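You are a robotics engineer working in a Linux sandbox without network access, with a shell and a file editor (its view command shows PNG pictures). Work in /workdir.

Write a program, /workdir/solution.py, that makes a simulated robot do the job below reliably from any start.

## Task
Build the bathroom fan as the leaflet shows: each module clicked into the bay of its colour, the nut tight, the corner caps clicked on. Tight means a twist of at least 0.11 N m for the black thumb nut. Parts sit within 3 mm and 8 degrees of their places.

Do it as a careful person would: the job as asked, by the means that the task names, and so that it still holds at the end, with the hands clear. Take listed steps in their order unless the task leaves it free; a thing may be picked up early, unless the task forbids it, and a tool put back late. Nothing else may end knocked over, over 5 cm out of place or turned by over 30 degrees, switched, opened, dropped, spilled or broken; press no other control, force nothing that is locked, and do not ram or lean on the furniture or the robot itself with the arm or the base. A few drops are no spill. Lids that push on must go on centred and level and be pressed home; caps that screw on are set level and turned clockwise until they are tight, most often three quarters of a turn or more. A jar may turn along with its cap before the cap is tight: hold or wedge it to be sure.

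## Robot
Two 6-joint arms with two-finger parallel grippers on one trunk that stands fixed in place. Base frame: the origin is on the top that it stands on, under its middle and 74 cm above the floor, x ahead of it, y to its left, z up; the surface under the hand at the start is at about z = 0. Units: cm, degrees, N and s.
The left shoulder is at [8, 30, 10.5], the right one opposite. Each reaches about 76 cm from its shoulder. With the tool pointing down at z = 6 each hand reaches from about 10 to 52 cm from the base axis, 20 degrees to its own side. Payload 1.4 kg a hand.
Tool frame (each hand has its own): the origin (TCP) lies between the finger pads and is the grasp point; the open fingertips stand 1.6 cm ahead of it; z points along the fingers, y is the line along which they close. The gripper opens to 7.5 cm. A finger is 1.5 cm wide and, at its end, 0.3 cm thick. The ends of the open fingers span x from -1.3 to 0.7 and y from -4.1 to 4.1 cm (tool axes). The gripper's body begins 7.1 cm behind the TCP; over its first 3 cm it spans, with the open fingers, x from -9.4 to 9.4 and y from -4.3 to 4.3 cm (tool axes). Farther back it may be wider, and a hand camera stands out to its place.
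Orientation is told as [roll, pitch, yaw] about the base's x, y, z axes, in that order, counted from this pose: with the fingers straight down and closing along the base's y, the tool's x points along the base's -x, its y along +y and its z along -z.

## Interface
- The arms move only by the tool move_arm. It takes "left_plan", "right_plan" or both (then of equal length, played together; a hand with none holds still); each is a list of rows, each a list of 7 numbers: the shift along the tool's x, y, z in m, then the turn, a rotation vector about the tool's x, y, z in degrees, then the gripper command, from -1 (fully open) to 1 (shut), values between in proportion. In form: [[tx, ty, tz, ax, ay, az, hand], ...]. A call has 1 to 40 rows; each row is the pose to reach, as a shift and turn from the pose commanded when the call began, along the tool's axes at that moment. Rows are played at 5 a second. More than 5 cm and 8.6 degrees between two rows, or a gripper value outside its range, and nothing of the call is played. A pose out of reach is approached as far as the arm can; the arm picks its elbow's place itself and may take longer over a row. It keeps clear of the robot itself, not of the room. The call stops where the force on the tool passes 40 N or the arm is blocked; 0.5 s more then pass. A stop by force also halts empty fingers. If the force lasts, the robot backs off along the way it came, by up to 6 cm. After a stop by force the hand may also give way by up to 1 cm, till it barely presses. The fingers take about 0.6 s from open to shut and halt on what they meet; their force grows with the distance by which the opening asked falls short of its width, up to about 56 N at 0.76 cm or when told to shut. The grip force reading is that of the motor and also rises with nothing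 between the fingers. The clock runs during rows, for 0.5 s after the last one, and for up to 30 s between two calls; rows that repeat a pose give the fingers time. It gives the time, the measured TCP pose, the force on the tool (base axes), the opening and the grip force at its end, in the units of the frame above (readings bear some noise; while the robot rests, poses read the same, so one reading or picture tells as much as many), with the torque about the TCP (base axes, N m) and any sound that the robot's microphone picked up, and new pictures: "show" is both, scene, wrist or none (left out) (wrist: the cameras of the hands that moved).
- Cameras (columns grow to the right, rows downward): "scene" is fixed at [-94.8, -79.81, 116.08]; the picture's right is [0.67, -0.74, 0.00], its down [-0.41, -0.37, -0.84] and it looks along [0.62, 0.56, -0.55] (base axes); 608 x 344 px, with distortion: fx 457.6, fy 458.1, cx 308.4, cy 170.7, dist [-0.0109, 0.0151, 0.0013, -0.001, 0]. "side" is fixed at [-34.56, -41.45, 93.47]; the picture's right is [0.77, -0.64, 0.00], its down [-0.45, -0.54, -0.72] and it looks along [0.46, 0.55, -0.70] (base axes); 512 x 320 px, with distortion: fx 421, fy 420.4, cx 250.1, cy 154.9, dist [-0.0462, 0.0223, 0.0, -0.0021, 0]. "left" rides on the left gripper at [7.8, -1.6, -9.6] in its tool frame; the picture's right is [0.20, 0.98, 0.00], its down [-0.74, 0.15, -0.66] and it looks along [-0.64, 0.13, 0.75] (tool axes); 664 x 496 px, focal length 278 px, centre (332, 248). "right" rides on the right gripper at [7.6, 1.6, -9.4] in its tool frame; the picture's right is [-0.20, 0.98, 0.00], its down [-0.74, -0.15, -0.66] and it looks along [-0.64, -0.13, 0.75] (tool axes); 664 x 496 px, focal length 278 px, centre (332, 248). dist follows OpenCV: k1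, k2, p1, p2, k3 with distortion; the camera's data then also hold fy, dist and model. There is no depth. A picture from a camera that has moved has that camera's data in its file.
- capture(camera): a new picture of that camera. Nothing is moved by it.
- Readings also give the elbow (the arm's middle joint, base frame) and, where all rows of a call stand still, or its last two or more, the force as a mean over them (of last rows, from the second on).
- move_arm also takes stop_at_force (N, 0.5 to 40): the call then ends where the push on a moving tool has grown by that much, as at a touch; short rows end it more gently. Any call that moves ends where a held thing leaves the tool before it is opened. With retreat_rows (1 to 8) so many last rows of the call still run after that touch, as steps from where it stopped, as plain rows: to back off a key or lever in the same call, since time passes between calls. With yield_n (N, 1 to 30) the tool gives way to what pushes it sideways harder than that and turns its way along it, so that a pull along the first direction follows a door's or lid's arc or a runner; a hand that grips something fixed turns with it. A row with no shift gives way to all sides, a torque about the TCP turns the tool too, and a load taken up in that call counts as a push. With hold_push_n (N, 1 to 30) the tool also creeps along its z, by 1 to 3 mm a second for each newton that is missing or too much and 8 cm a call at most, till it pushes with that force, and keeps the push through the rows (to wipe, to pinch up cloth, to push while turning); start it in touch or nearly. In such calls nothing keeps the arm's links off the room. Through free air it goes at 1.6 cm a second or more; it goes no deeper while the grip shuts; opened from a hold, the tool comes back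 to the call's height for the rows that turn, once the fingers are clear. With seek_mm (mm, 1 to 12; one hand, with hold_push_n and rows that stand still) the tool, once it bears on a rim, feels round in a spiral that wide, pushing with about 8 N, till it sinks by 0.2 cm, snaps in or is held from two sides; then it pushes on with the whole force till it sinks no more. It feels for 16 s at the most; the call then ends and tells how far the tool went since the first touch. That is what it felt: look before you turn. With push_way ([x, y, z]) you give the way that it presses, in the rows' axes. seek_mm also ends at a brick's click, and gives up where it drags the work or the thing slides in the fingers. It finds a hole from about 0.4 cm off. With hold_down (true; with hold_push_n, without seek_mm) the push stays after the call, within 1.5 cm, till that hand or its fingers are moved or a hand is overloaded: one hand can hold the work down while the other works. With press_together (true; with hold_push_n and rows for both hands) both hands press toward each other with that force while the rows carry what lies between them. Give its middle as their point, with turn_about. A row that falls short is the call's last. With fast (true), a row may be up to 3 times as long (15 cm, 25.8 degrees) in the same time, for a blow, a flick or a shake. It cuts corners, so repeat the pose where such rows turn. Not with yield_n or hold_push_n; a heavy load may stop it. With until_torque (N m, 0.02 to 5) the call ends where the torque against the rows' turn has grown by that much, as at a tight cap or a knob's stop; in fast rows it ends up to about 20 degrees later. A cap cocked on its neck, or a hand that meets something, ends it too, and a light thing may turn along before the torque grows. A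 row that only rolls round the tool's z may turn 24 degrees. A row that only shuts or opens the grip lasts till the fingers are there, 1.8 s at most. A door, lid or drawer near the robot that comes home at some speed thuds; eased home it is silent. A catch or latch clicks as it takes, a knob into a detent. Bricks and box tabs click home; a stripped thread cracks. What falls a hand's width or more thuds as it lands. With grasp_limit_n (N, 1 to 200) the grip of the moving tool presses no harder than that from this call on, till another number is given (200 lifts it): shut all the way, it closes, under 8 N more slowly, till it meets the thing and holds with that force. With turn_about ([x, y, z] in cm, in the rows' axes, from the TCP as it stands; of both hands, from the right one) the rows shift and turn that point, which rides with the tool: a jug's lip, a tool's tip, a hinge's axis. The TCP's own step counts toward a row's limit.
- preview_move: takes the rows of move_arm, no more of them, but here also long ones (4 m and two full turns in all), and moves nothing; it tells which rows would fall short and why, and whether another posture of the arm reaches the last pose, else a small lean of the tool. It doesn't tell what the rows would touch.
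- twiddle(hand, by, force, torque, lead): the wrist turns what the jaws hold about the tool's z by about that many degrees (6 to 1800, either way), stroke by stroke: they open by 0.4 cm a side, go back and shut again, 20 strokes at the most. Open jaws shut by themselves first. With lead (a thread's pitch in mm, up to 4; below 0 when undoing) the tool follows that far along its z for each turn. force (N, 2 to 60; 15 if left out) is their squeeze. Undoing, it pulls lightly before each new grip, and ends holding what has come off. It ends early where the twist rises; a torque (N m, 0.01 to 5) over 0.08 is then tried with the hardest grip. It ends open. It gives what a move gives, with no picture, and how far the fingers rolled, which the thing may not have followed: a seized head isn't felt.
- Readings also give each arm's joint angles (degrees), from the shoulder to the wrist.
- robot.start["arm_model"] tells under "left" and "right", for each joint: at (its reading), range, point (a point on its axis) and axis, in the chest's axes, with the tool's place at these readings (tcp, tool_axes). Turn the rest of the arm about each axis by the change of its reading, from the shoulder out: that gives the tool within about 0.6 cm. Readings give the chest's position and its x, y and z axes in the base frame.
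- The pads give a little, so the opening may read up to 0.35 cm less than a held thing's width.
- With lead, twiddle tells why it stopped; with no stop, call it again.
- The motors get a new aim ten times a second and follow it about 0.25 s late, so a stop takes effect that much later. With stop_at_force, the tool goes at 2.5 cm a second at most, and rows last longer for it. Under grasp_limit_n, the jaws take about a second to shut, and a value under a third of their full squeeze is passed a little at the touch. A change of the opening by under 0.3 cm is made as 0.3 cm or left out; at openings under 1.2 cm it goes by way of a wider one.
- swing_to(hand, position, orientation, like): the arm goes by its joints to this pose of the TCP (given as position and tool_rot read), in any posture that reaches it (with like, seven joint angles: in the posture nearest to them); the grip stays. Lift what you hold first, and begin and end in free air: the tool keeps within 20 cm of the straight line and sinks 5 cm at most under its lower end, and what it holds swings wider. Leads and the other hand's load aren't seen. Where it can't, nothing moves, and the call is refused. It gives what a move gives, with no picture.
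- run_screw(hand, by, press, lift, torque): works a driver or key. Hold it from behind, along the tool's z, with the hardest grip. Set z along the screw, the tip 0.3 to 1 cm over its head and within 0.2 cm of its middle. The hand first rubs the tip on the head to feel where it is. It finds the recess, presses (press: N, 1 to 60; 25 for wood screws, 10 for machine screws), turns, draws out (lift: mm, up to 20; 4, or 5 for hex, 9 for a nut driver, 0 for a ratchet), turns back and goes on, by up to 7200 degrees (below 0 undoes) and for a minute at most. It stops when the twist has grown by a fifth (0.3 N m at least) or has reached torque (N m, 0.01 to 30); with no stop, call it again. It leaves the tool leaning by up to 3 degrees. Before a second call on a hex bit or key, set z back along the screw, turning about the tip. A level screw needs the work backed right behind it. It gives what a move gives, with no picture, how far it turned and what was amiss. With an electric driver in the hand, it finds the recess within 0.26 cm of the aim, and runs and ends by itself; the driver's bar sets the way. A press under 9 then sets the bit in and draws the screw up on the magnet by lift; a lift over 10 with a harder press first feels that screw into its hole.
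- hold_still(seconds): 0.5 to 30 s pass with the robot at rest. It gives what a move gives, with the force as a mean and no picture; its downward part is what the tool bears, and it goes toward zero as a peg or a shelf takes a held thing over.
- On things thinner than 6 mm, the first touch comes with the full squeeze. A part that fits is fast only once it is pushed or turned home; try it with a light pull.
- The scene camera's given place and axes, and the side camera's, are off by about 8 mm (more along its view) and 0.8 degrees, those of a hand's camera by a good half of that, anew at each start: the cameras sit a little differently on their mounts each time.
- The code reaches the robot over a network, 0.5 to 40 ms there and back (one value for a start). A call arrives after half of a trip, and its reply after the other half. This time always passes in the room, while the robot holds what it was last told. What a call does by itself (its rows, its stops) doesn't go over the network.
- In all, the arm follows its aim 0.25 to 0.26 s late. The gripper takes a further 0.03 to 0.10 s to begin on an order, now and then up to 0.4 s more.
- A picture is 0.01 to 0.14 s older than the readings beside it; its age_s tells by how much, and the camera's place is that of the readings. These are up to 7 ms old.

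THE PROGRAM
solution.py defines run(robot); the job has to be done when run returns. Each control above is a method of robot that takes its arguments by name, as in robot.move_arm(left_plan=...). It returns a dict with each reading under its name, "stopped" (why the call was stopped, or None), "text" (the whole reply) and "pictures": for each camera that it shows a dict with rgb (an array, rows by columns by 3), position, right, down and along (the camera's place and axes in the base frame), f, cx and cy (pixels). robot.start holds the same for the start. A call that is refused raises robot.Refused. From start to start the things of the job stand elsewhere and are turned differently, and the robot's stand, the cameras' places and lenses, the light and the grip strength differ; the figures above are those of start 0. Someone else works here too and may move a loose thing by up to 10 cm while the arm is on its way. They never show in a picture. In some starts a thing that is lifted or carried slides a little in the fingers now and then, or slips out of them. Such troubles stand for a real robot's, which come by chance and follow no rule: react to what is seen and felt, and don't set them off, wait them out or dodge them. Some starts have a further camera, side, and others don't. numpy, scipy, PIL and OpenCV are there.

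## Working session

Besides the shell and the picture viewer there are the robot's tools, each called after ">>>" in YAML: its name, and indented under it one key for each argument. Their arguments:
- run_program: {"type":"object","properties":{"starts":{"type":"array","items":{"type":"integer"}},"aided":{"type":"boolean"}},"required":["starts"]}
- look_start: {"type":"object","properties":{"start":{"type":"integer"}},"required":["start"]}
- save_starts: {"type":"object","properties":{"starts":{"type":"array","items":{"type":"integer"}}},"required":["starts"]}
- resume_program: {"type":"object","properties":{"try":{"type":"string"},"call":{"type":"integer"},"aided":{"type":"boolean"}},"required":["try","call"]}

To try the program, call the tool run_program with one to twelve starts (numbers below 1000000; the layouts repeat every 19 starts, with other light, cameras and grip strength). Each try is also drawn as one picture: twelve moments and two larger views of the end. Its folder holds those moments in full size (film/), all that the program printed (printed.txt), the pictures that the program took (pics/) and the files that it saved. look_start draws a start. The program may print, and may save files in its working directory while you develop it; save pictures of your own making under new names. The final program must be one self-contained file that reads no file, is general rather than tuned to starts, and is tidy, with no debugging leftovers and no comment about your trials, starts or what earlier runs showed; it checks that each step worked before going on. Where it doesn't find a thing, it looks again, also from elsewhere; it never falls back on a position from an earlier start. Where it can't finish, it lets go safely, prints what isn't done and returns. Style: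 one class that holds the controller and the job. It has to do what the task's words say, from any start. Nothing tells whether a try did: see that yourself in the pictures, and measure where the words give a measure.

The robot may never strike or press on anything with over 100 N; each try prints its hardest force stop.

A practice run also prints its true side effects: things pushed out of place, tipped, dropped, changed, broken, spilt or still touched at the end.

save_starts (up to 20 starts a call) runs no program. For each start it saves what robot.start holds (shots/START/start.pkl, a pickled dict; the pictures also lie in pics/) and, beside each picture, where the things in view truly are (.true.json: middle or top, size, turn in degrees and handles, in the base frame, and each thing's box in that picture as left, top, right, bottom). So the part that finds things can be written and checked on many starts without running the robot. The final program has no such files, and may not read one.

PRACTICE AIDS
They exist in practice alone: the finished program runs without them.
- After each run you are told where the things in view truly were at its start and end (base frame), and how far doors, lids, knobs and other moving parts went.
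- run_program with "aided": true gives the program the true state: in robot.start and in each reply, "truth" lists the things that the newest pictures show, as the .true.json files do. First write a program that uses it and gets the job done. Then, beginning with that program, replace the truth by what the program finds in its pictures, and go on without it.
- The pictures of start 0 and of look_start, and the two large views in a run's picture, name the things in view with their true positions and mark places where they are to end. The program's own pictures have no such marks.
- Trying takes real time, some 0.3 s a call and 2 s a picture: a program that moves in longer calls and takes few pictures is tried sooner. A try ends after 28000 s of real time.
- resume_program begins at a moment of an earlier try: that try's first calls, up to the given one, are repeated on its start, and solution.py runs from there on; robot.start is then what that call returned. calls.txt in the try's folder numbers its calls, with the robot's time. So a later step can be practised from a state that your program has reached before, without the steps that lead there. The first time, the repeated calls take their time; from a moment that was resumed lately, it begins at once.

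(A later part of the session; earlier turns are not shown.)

```bash
cd /workdir; sed -n 1,290p src/f_job.py
```

```text
    # ------------------------------------------------------------------ choosing grasps

    @staticmethod
    def grasps(kind):
        """The tool's poses in a part's own frame from which it can be gripped, their tilts and its widths."""
        shape = KINDS[kind]
        yaw, tilt = grid(np.arange(0, 360, 15 if shape.radius else 90), np.arange(-30, 41, 5))
        height = shape.nip + 0.55 * np.cos(np.radians(tilt)) + 0.65 * np.abs(np.sin(np.radians(tilt)))
        poses = shift(z=height) @ turn("z", yaw) @ turn("y", -tilt) @ FINGERS_DOWN @ shift(z=-1.0)
        return poses, tilt, 2 * shape.radius + 2 * np.abs(poses[:, :2, 1]) @ shape.half

    def awkwardness(self, arm, poses, width, heights, part):
        """What it costs to work at these poses and so far above them; infinite where it can't be done."""
        postures = self.posture_for(arm, poses)
        leeway = np.min([self.leeway(arm, self.posture_for(arm, shift(z=z) @ poses)) for z in (0, *heights)], 0)
        cost = np.full(len(poses), np.inf)
        for opening in np.unique(width):
            ok = (leeway > 2.5) & (width == opening)
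            if ok.any():
                room = self.clearance(arm, postures[ok], opening, [part])
                own = np.minimum(room.own, self.elbow_room(arm, self.posture_for(arm, shift(z=max(heights)) @ poses[ok]), opening))
                cost[ok] = (np.maximum(9 - leeway[ok], 0) * 0.6 + np.abs(postures[ok, 5]) / 90
                            + np.maximum(0.5 - room.fingers, 0) * 12 + np.maximum(1.5 - room.body, 0) * 5
                            + np.maximum(1.3 - own, 0) * 10 + np.clip(2 - room.wary, 0, 12) * 0.7
                            + np.maximum(np.array([[0.4], [0.7]]) - [room.body, own], 0).sum(0) * 20
                            + np.where(np.min([room.fingers, room.body, own], 0) < -0.2, np.inf, 0))
        return cost

    def holds(self, arm, part):
        """The ways in which an arm can pick a part up, the best first."""
        grasps, tilts, widths = self.grasps(part.kind)
        poses = part.pose @ grasps
        costs = self.awkwardness(arm, poses, widths + 1.4, [1.5], part) + np.abs(tilts) / 6 + 0.5 * (widths - widths.min())
        sight_lines = part.pose[:3, 3] + ((poses @ arm.mount)[:, None, :3, 3] - part.pose[:3, 3]) * np.linspace(0.1, 0.9, 9)[:, None]
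        costs += 3 * (self.block_distance(self.obstacles([part]), sight_lines).min(1) < 0)
        if part.kind == "motor":
            costs += 2 * grasps[:, 0, 1] ** 2
        for pose in part.tried:
            costs += 3 * ((poses[:, :3, :3] * pose[:3, :3]).sum((1, 2)) > 2.9)
        return [Record(arm=arm, grasp=grasps[k], width=widths[k], opening=widths[k] + 1.6, goal=None, step=None, cost=costs[k])
                for k in np.argsort(costs) if np.isfinite(costs[k])]

    def carries(self, holds, part):
        """The ways in which these holds of one arm let it put a part in, the best first."""
        shape, ways = KINDS[part.kind], []
        grasps, widths = np.array([hold.grasp for hold in holds]), np.array([hold.width for hold in holds])
        for seat in self.housing.pose @ part.seat @ turn("z", np.arange(shape.folds) * 360 / shape.folds) if holds else []:
            costs = self.awkwardness(holds[0].arm, seat @ grasps, widths + 0.8, [shape.entry - shape.seat + 0.6], part)
            ways += [Record(**dict(vars(hold), goal=seat, cost=hold.cost + cost)) for hold, cost in zip(holds, costs) if np.isfinite(cost)]
        return sorted(ways, key=lambda way: way.cost)

    @staticmethod
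    def on_tip(poses):
        """The tool turned as in these poses, with the lowest corner of the shut fingers at the origin."""
        turned = shift(*np.moveaxis(-poses[..., :3, 3], -1, 0)) @ poses
        return turned @ shift(np.clip(8 * poses[..., 2, 0], -0.5, 0.5), 0, -1.55)

    def way_out(self, part):
        """The shift along the table that takes a cramped part to where it is gripped best; None if there is none."""
        steps = arc([0, 0, 0], 1.0, 24)[:, None, :3] * np.arange(0, 10.1, 0.5)[:, None]
        outline = carried(part.pose, block_corners(BLOCKS[part.kind][0]))[::2] + [0, 0, 0.1]
        room = self.block_distance(self.obstacles([part]), steps[..., None, :] + outline).min(2)
        free = np.cumprod((room > min(0.8, room[0, 0] - 0.1)) & (self.on_chart(self.margins[0], steps + part.pose[:3, 3]) > -3), 1) > 0
        best, place = Record(cost=np.inf, step=None), part.pose
        for step in steps[:, 8::4][free[:, 8::4]]:
            part.pose = shift(*step) @ place
            cost = min((way.cost for way in self.holds(self.fitters(part)[0], part)), default=np.inf) + np.linalg.norm(step) / 4
            best = min(best, Record(cost=cost, step=step), key=lambda option: option.cost)
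        part.pose = place
        return best.step

    def drags(self, part):
        """The ways in which the shut fingers, pressed on a low part's top, can draw it out of a cramped place."""
        step, ways = self.way_out(part) if KINDS[part.kind].top < 3 else None, []
        if step is None:
            return ways
        yaw, tilt, lean = grid(np.arange(0, 360, 10), np.arange(-40, 51, 5), span(30, 5))
        poses = (shift(*part.pose[:3, 3] - 0.3 * step / np.linalg.norm(step) + [0, 0, KINDS[part.kind].top])
                 @ self.on_tip(turn("z", yaw) @ turn("x", lean) @ turn("y", -tilt) @ FINGERS_DOWN))
        for arm in self.arms:
            costs = np.hypot(tilt, lean) / 12
            for share in (0, 0.25, 0.5, 1):
                ok = np.isfinite(costs)
                costs[ok] += self.awkwardness(arm, shift(*share * step) @ poses[ok], np.zeros(ok.sum()), [1.5], part) / (1 + 3 * share)
            ways += [Record(arm=arm, grasp=np.linalg.solve(part.pose, poses[k]), opening=0, step=step, cost=costs[k])
                     for k in np.argsort(costs)[:20] if np.isfinite(costs[k])]
        return ways

    def fitters(self, part):
        """The arms that reach a part's seat, the handier one first."""
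        seat = (self.housing.pose @ part.seat)[:3, 3]
        return [arm for k, arm in enumerate(self.arms_near(seat)) if k == 0 or np.linalg.norm(seat[:2] - arm.base[:2, 3]) < 54]

    def ways(self, part):
        """The ways to put a part in, to put it aside to a better place or to drag it there, the best first."""
        def in_order(ways):
            return sorted(ways, key=lambda way: way.cost + 3 * (way.arm is not self.worker))

        ways = []
        for arm in self.arms:
            holds = self.holds(arm, part)
            if any(arm is fitter for fitter in self.fitters(part)):
                ways += self.carries(holds, part)[:8]
            ways += [Record(**dict(vars(hold), cost=hold.cost + 10 + 10 * part.moves)) for hold in holds[:5]]
        yield from in_order(way for way in ways if way.cost < 22)
        yield from in_order(self.drags(part))
        yield from in_order(way for way in ways if way.cost >= 22)

    def above(self, arm, pose, height):
        """The pose raised by so much, and tilted forward if the arm can't get there otherwise."""
        raised = shift(z=height) @ pose
        sideways = turn("z", self.bearing(arm, pose[:3, 3]))[:3, 1]
        for tilt in range(0, 60, 2):
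            result = twisted(raised, np.r_[0, 0, 0, -tilt * sideways])
            if self.leeway(arm, self.posture_for(arm, result)) > 2.5:
                return result
        raise self.Setback("a pose is out of reach")

    # ------------------------------------------------------------------ picking up

    def sight_load(self, view, doubt):
        """Fits the held part's shape; "doubt" tells along and about the tool's axes how far it may have moved."""
        axes = np.kron(np.eye(2), view.tool[:3, :3]) * doubt
        return self.match(view, view.load.part, view.tool @ view.load.pose, axes @ axes.T) or Record(quality=0, count=0)

    def read_lettering(self, view):
        """Edge samples on the held part's lettering, which tell it from any background."""
        shape, pose = KINDS[view.load.part.kind], view.tool @ view.load.pose
        points = np.stack(grid(*[span(max(half - 0.2, 0), 0.06) for half in shape.half], [shape.top]), 1)
        points = points[self.unhidden(view.camera[:3, 3], carried(pose, points), self.screens(view, view.load.part), 0.2)]
        if len(points) < 2:
            return view.load.lettering
        shade = self.sample(view.image, self.pixels(view, carried(pose, points + 0.04 * np.r_[np.eye(2, 3), -np.eye(2, 3)][:, None]))).sum(2)
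        angle = np.arctan2(shade[0] - shade[2], shade[3] - shade[1])
        edges = np.c_[points, np.cos(angle), np.sin(angle), 0 * angle, 1 + 0 * angle]
        offsets, contrast = self.edge_offsets(view, *self.projected(view, edges, pose), edges[:, 6], 1.5)
        edges = edges[(np.abs(offsets) < 0.3) & (contrast > max(0.5 * contrast.max(), 25))]
        return edges[::1 + len(edges) // 50]

    def follow_part(self, arm, reply, part, slack):
        """Measures the part anew in a reply's picture, and tells whether it is seen there."""
        fit = self.sight_part(self.view_of(arm, reply), part, slack)
        if fit:
            self.place_part(part, fit)
        return fit is not None

    def approach(self, part, way):
        """Brings the hand over a part and measures the part from there; gives False if the arm can't get there."""
        arm, place, pose = way.arm, part.pose, part.pose @ way.grasp
        self.engage(arm)
        if abs(arm.width - way.opening) > 0.3:
            self.set_opening(arm, way.opening)
        hover = self.above(arm, pose, self.headroom(part))
        reply = self.travel(arm, self.posture_for(arm, hover), then=[self.posture_for(arm, pose)], look=True)
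        if reply is None:
            return False
        if not any(self.follow_part(arm, reply, part, slack + self.vagueness(arm)) for slack in (0.4, 1.2)):
            self.lose(part, part.pose)
            part.tried.append(pose)
            raise self.Setback(f"the {part.kind} part isn't where it was")
        if np.linalg.norm((part.pose - place)[:2, 3]) > 1.5:
            raise self.Setback(f"the {part.kind} part has moved")
        part.tried.append(pose)
        self.glide(arm, self.above(arm, part.pose @ way.grasp, 2.5))
        return True

    def pick(self, part, way):
        """Picks up the part that the hand hovers over."""
        arm = way.arm
        self.glide(arm, shift(z=1.2) @ part.pose @ way.grasp)
        for _ in range(3):
            self.follow_part(arm, self.glide(arm, part.pose @ way.grasp, rocks=8, look=True), part, 0.3)
            miss = np.linalg.solve(part.pose @ way.grasp, self.tool(arm))[:3, 3]
            if (np.abs(miss) < [0.15, 0.25, 0.15]).all():
                break
        held = np.linalg.solve(self.tool(arm), part.pose)
        held[:3, 3] -= [0, (held @ [0, 0, KINDS[part.kind].nip + 0.5, 1])[1], 0]
        self.grip(arm, Record(part=part, pose=held, width=way.width - 0.1, lettering=np.zeros((0, 7))))
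        view = self.watch_load(arm, self.glide(arm, self.above(arm, self.tool(arm), 3.0), look=True),
                               [0.06, 0.08, 0.06, 0.7, 0.7, 2.5])
        arm.load.lettering = self.read_lettering(view)

    def grip(self, arm, load):
        """Shuts the fingers on a part, and opens them again if they meet anything else."""
        self.set_opening(arm, 0)
        if abs(arm.width - load.width) > 0.3:
            self.set_opening(arm, max(arm.width, load.width) + 1.4)
            self.lose(load.part, load.part.pose)
            raise self.Setback(f"the fingers didn't get hold of the {load.part.kind} part")
        arm.load, load.part.pose = load, None

    def watch_load(self, arm, reply, doubt=(0.03, 0.01, 0.03, 0.1, 0.3, 0.4)):
        """Makes sure that the part is in the fingers, follows it if it has slid there, and gives the view."""
        load, view = arm.load, self.view_of(arm, reply)
        if abs(arm.width - load.width) > 0.35:
            raise self.Setback(f"the {load.part.kind} part isn't held as it should be")
        pitch = 3.0 if load.part.kind in ("motor", "grille") or len(load.lettering) else 0.8
        spin = 6.0 if KINDS[load.part.kind].radius else 1.0
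        near, far = self.sight_load(view, doubt), self.sight_load(view, [0.25, 0.06, 0.3, 0.8, pitch, spin])
        fit = far if far.quality > 0.7 and far.count > 1.45 * near.count else near
        if fit.quality > 0.55:
            load.pose = np.linalg.solve(view.tool, fit.pose)
        return view

    def carry(self, arm, goal, height):
        """Brings the held part to so far above a pose; gives False if the arm can't get there."""
        at_goal = goal @ np.linalg.inv(arm.load.pose)
        reply = self.travel(arm, self.posture_for(arm, self.above(arm, at_goal, height)), look=True)
        if reply is not None:
            self.watch_load(arm, reply)
        return reply is not None

    def release(self, arm):
        """Opens the fingers while they still bear lightly on the held part, and lifts the hand off it."""
        load, part = arm.load, arm.load.part
        self.push(arm, self.tool(arm), 2, rocks=0)
        part.pose, arm.load = self.housing.pose @ part.seat if part.fitted else self.tool(arm) @ load.pose, None
        self.set_opening(arm, load.width + 1.0)
        self.glide(arm, self.above(arm, self.tool(arm), self.headroom(part)))

    def free_spots(self, part, arms):
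        """Places on the table with room for a part, those that these arms reach best first."""
        points = np.dstack([CHART, 0 * self.table])[::3, ::3].reshape(-1, 3)
        size = np.hypot(*np.vstack([block_corners(block) for block in BLOCKS[part.kind]])[:, :2].T).max()
        room = np.minimum(self.on_chart(self.margins[0], points), self.block_distance(self.obstacles([part]), points)) - size
        cost = np.maximum(6 - room, 0) * 2 + sum((np.linalg.norm(points - arm.base[:3, 3], axis=1) - 29) ** 2 / 20 for arm in arms)
        return [shift(*points[k]) for k in np.argsort(cost) if room[k] > 1.5]

    def put_aside(self, arm):
        """Sets the held part down on a free spot from which it is easily fetched."""
        load = arm.load
        spots = self.free_spots(load.part, [arm, self.fitters(load.part)[0]])[:80:2]
        poses = (np.reshape(spots, (-1, 1, 4, 4)) @ turn("z", np.arange(0, 360, 20))).reshape(-1, 4, 4)
        costs = self.awkwardness(arm, poses @ np.linalg.inv(load.pose), np.full(len(poses), load.width + 1), [2.5], load.part)
        for k in np.argsort(costs + np.arange(len(poses)) / 100)[:30:3]:
            if np.isfinite(costs[k]) and self.carry(arm, poses[k], 2.5):
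                self.glide(arm, shift(z=0.4) @ poses[k] @ np.linalg.inv(load.pose))
                self.bear(arm, poses[k], -0.1, 4)
                self.release(arm)
                load.part.moves += 1
                return
        raise self.Stuck(f"there is no room to set the {load.part.kind} part down")

    def drag(self, part, way):
        """Draws the part that the hand hovers over along the table."""
        arm = way.arm
        self.follow_part(arm, self.glide(arm, shift(z=1.2) @ part.pose @ way.grasp, rocks=8, look=True), part, 0.3)
        touch = part.pose @ way.grasp
        self.glide(arm, shift(z=0.4) @ touch, rocks=6)
        self.push(arm, touch, 4)
        touch[2, 3] = self.tool(arm)[2, 3]
        for share in np.linspace(0, 1, 7)[1:]:
            self.push(arm, shift(*share * way.step) @ touch, 4, rocks=0)
        self.glide(arm, self.above(arm, self.tool(arm), 4.0))
        self.lose(part, shift(*way.step) @ part.pose)

    def fetch(self, part):
        """Picks a part up so that it can be put in, and gives the way; None if something else had to be done first."""
        for way in self.ways(part):
            if not way.arm.known:
                return self.learn_arm(way.arm)
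            if self.approach(part, way):
                if way.step is not None:
                    return self.drag(part, way)
                self.pick(part, way)
                return self.put_aside(way.arm) if way.goal is None else way
        raise self.Stuck(f"no arm can get the {part.kind} part to its place")

    @staticmethod
    def headroom(part):
        """How far the fingers have to rise from a part to be clear of it."""
        return max(4.0, max(block[-1] for block in BLOCKS[part.kind]) - KINDS[part.kind].nip + 0.6)

    # ------------------------------------------------------------------ putting in

    def push(self, arm, pose, force, rocks=6, circle=0.0, swivel=0.0, stride=0.35):
        """Bears straight down with about that force on what stops the tool at that pose.

        Meanwhile the tool rocks for so many rows, goes round in widening circles and swivels.
        """
        posture = self.posture_for(arm, pose)
        if self.leeway(arm, posture) < -3:
            raise self.Setback("a pose is out of reach")
        point = (pose @ arm.load.pose)[:3, 3] if arm.load else pose[:3, 3] + 1.5 * pose[:3, 2]
        jacobian = self.jacobian(arm, posture, point)
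        forces = force + min(force, FRICTION) * (STIFFNESS > 20)
        goal = posture + arm.trim - np.degrees(np.degrees(jacobian[2]) / 100 * forces / STIFFNESS)
        quiver, inverse = 0.6 * self.quiver(arm, posture, point), np.linalg.pinv(jacobian, rcond=1e-4)
        rows = [row + quiver * (-1) ** k * bool(rocks) for k, row in enumerate(self.in_rows(arm, [arm.command, goal], stride))]
        for k in range(rocks):
```

```bash
cd /workdir; sed -n 291,530p src/f_job.py; cat src/g_run.py
```

```text
            radius, angle = circle * min(1, 0.3 + 1.2 * k / rocks), 2 * np.pi * k / 11
            twist = [radius * np.cos(angle), radius * np.sin(angle), 0, 0, 0, swivel * np.sin(k)]
            rows.append(goal + (quiver * (-1) ** k + inverse @ twist) * min(1, (rocks - k) / 6))
        return self.play(arm, self.within_limits(arm, np.array(rows + [goal])))

    def bear(self, arm, goal, height, force, **motion):
        """Pushes the held part down on what stops it so high over its goal, and tells how high it is then."""
        if self.push(arm, goal @ shift(z=height) @ np.linalg.inv(arm.load.pose), force, **motion)["halted"]:
            raise self.Setback("the hand was stopped")
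        return np.linalg.solve(goal, self.tool(arm) @ arm.load.pose)[2, 3]

    def aim(self, view, seat):
        """A seat's pose as this view shows it, judged by the housing or by the grille on it."""
        mark = next((part for part in self.parts if part.kind == "grille" and part.fitted), self.housing)
        doubt = self.doubt_about(view, self.housing, mark.pose) + np.diag([0.1, 0.1, 0.03, 0.2, 0.2, 0.6]) ** 2
        fit = self.match(view, mark, mark.pose, doubt)
        return (fit.pose if fit and fit.quality > 0.5 else mark.pose) @ np.linalg.solve(mark.seat, seat)

    def line_up(self, arm, seat, height):
        """Holds the part so high over its seat, and gives the seat's pose as it is seen from there."""
        target = self.housing.pose @ seat
        for attempt in range(5):
            lift = height + (1.0 if attempt == 0 else 0)
            reply = self.glide(arm, target @ shift(z=lift) @ np.linalg.inv(arm.load.pose), rocks=10, look=True)
            target = self.aim(self.watch_load(arm, reply), seat)
            miss = np.linalg.solve(target, self.tool(arm) @ arm.load.pose)
            if attempt and np.hypot(*miss[:2, 3]) < 0.09:
                break
        return target

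    def feel_rim(self, arm, target, rim):
        """Touches the rim beside an opening, and so learns what a picture can't tell: how far off the part hangs."""
        load, beside = arm.load, target @ shift(0.5, 0.5)
        self.glide(arm, beside @ shift(z=rim + 0.5) @ np.linalg.inv(load.pose), rocks=6)
        error = rim - 0.05 - self.bear(arm, beside, rim - 0.35, 2)
        ray = load.pose[:3, 3] - arm.mount[:3, 3]
        load.pose = shift(*ray * np.clip(error, -0.5, 0.5) / (ray @ load.pose[:3, 2])) @ load.pose
        self.glide(arm, shift(z=0.8) @ self.tool(arm))

    def work_in(self, arm, target):
        """Lowers the held part on its opening and stirs it till it sinks in; tells how high it is left."""
        shape = KINDS[arm.load.part.kind]
        rim = shape.entry - shape.seat
        height = self.bear(arm, target, rim - 0.35, 2)
        for share in (0.5, 1.0):
            if height > rim - min(0.55, 0.6 * rim):
                height = self.bear(arm, target, rim - 0.2, 3.5, rocks=34, circle=share * shape.stir, swivel=(0.5 + share) * shape.swivel)
        last = rim - 0.3
        while last > height > 0.1:
            last, height = height - 0.1, self.bear(arm, target, max(height - 0.7, 0), 3.5, rocks=8, swivel=shape.swivel / 3)
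        return height

    def press_top(self, arm, part):
        """Presses along the middle of a part with the lowest edge of the shut fingers till it clicks."""
        shape, left = KINDS[part.kind], part.left
        self.set_opening(arm, 0)
        for offset in np.outer([0, 0.3, -0.3], shape.half * (np.array(shape.half) == max(shape.half))):
            on_top = shift(*(left.place @ [*offset, shape.top + 0.1, 1])[:3]) @ self.on_tip(left.grasp)
            self.glide(arm, shift(z=1.0) @ on_top)
            self.glide(arm, shift(z=0.4) @ on_top, rocks=10)
            for force in (4, 12, 19, 25, 30):
                if not self.clicked:
                    self.push(arm, on_top, force)
            if self.clicked:
                break
        self.glide(arm, self.above(arm, on_top, 3.0))

    def take_back(self, arm, part):
        """Grips a part again that was let go of at its seat."""
        self.set_opening(arm, part.left.load.width + 1.2)
        self.glide(arm, part.left.grasp, rocks=8)
        part.fitted = False
        self.grip(arm, part.left.load)

    def put_in(self, arm, part):
        """Takes the held part to its seat, works it in, presses it home and lets go of it."""
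        shape, load = KINDS[part.kind], arm.load
        rim = shape.entry - shape.seat
        if not self.carry(arm, self.housing.pose @ part.seat, rim + 3):
            raise self.Setback("no clear way leads to the housing")
        if rim < 0.8:
            self.feel_rim(arm, self.housing.pose @ part.seat, rim)
        for x, y, yaw in carried(turn("z", 45 * (len(part.tried) - 1)), NUDGES) * shape.nudge:
            target = self.line_up(arm, part.seat @ shift(x, y) @ turn("z", yaw), rim + 0.35)
            height, grasp = self.work_in(arm, target), self.tool(arm)
            if height < 0.6 * rim:
                target[:2, 3] = (target + grasp @ load.pose)[:2, 3] / 2
                for force in (9, 14, 19, 24):
                    if shape.clicks and not self.clicked:
                        self.push(arm, target @ np.linalg.inv(load.pose), force, rocks=8)
                height = height if shape.clicks else self.bear(arm, target, 0, 8)
            if self.clicked or height < min(0.4, 0.4 * rim):
                break
        else:
            raise self.Setback(f"the {part.kind} part doesn't go in")
        part.fitted, part.left = True, Record(place=target, grasp=grasp, load=load)
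        self.release(arm)

    # ------------------------------------------------------------------ the nut

    def stroke(self, arm, nut):
        """The longest run of the tool's poses, clockwise, in which the arm can grip the nut and turn it."""
        poses, tilts, widths = self.grasps("nut")
        costs = self.awkwardness(arm, nut.pose @ shift(z=-0.3) @ poses, widths + 1.0, [0.6], nut)
        runs = []
        for tilt in np.unique(tilts):
            ring, fine = np.tile(poses[tilts == tilt], (2, 1, 1))[::-1], np.tile(costs[tilts == tilt] < 5, 2)[::-1]
            for first in range(len(ring) // 2):
                count = int(np.cumprod(fine[first:first + 14]).sum())
                runs.append((count - abs(tilt) / 4, ring[first:first + count]))
        return max(runs, key=lambda run: run[0] * (len(run[1]) > 2))[1]

    def tighten(self, arm, nut):
        """Turns the nut down stroke by stroke, reading the twist every 10 degrees, till that has grown by enough."""
        stroke, twists = self.stroke(arm, nut), self.twists
        if len(stroke) < 3:
            raise self.Stuck("the hand has no room to turn the nut")
        width, needed = 2 * KINDS["nut"].radius, (KINDS["nut"].seat - NUT_HOME) / NUT_PITCH * 36
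        if not self.travel(arm, self.posture_for(arm, self.above(arm, nut.pose @ stroke[0], 2.5))):
            raise self.Setback("no clear way leads to the nut")
        while len(twists) < 1.6 * needed:
            reply = self.glide(arm, nut.pose @ stroke[0], rocks=8, look=True)
            place = self.aim(self.view_of(arm, reply), nut.seat)
            self.glide(arm, place @ stroke[0], rocks=6)
            self.set_opening(arm, 0)
            if abs(arm.width - width + 0.1) > 0.35:
                raise self.Stuck("the nut is no longer on the shaft")
            for angle in np.arange(10, 15 * len(stroke) - 14, 10):
                nut.seat[2, 3] = max(nut.seat[2, 3] - NUT_PITCH / 36, NUT_HOME)
                reply = self.push(arm, place @ turn("z", -angle) @ stroke[0], 3, rocks=0, stride=2.0)
                twists.append(reply[arm.name + "_ft_torque"][2])
                tight = len(twists) > 10 and np.mean(twists[-2:]) > np.median(twists) + NUT_TORQUE
                if tight:
                    break
            self.push(arm, self.tool(arm), 0, rocks=0)
            self.set_opening(arm, width + 1.0)
            nut.pose = self.housing.pose @ nut.seat
            if tight:
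                self.glide(arm, self.above(arm, self.tool(arm), 4.0))
                if len(twists) < 0.8 * needed:
                    raise self.Setback("the nut binds before it is down")
                return
            back = [place @ turn("z", -step) @ stroke[0] for step in np.arange(angle, 0, -10)]
            self.play(arm, self.in_rows(arm, [arm.command, *self.posture_for(arm, np.array(back))]))
        raise self.Stuck("the nut doesn't get tight")

    # ------------------------------------------------------------------ the job

    def recover(self, arm):
        """Brings a hand up into free air, and puts aside what it still holds."""
        load = arm.load
        if load and (self.clicked or load.part.fitted):
            load.part.fitted = True
            self.release(arm)
        elif load and arm.width < load.width - 0.6:
            self.lose(load.part, self.tool(arm))
            arm.load = None
        elif not load and arm.grip == 1 and arm.width > 0.5:
            self.set_opening(arm, arm.width + 1.0)
        if self.clearance(arm, arm.posture[None], arm.width, load=arm.load).all[0] < 2:
            self.glide(arm, self.above(arm, self.tool(arm), 4.0))
        if arm.load:
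            load.width = arm.width
            self.put_aside(arm)
            self.lose(load.part, load.part.pose)

    def persist(self, step, *arguments):
        """Repeats a step till it tells that it has worked, and recovers from each setback on the way."""
        for attempt in range(12):
            try:
                if attempt:
                    self.recover(self.worker)
                if step(*arguments):
                    return
            except (self.Setback, self.robot.Refused) as setback:
                print("Setback:", setback)
        raise self.Stuck("there were too many setbacks")

    def get_bearings(self):
        """Charts the table, finds the housing and the parts, and learns the errors of the arm at work."""
        pictures, views = self.robot.start["pictures"], []
        fixed = [name for name in ("scene", "side") if name in pictures]
        if not self.surveys:
            views = [self.fixed_view(pictures[name]) for name in fixed]
            for view in views + [self.view_of(arm, self.robot.start) for arm in self.arms]:
                self.chart(view)
        for arm in self.arms:
            self.tuck(arm)
        for name in fixed:
            views.append(self.fixed_view(self.robot.capture(camera=name)["pictures"][name]))
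            self.chart(views[-1])
        self.find_housing(views)
        self.learn_arm(self.worker)
        self.locate(self.parts, 40)
        return True

    def fit(self, part):
        """Finds a part, fetches it and makes it fast; gives False if something else had to be done first."""
        if not part.fitted:
            self.clicked = False
            self.insist_on(part)
            way = self.fetch(part)
            if way is None:
                return False
            part.seat = upright(np.linalg.solve(self.housing.pose, way.goal))
            self.put_in(way.arm, part)
        if part.kind == "nut":
            self.tighten(self.worker, part)
        if KINDS[part.kind].clicks and not self.clicked:
            self.press_top(self.worker, part)
            if not self.clicked:
                self.take_back(self.worker, part)
                raise self.Setback(f"the {part.kind} part doesn't click")
        return True

    def set_down(self, arm):
        """Lowers what a hand holds on whatever lies under it, and lets go of it."""
        for _ in range(40 if arm.load else 0):
            height = self.tool(arm)[2, 3]
            self.push(arm, shift(z=-0.8) @ self.tool(arm), 0, rocks=0)
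            if self.tool(arm)[2, 3] > height - 0.3:
                return self.release(arm)

    def build(self):
        """Does the job as far as it can be done, leaves the hands empty and clear, and reports."""
        steps = list(self.parts)
        try:
            self.persist(self.get_bearings)
            while steps:
                self.persist(self.fit, steps[0])
                del steps[0]
        except self.Stuck as trouble:
            print("Stopped:", trouble)
        for step in (self.recover, self.set_down, self.tuck):
            try:
                step(self.worker)
            except (self.Stuck, self.Setback, self.robot.Refused) as trouble:
                print("While withdrawing:", trouble)
        print("Not done: " + ", ".join(part.kind for part in steps) if steps else "The fan is built.")

def run(robot):
    FanBuilder(robot).build()
```

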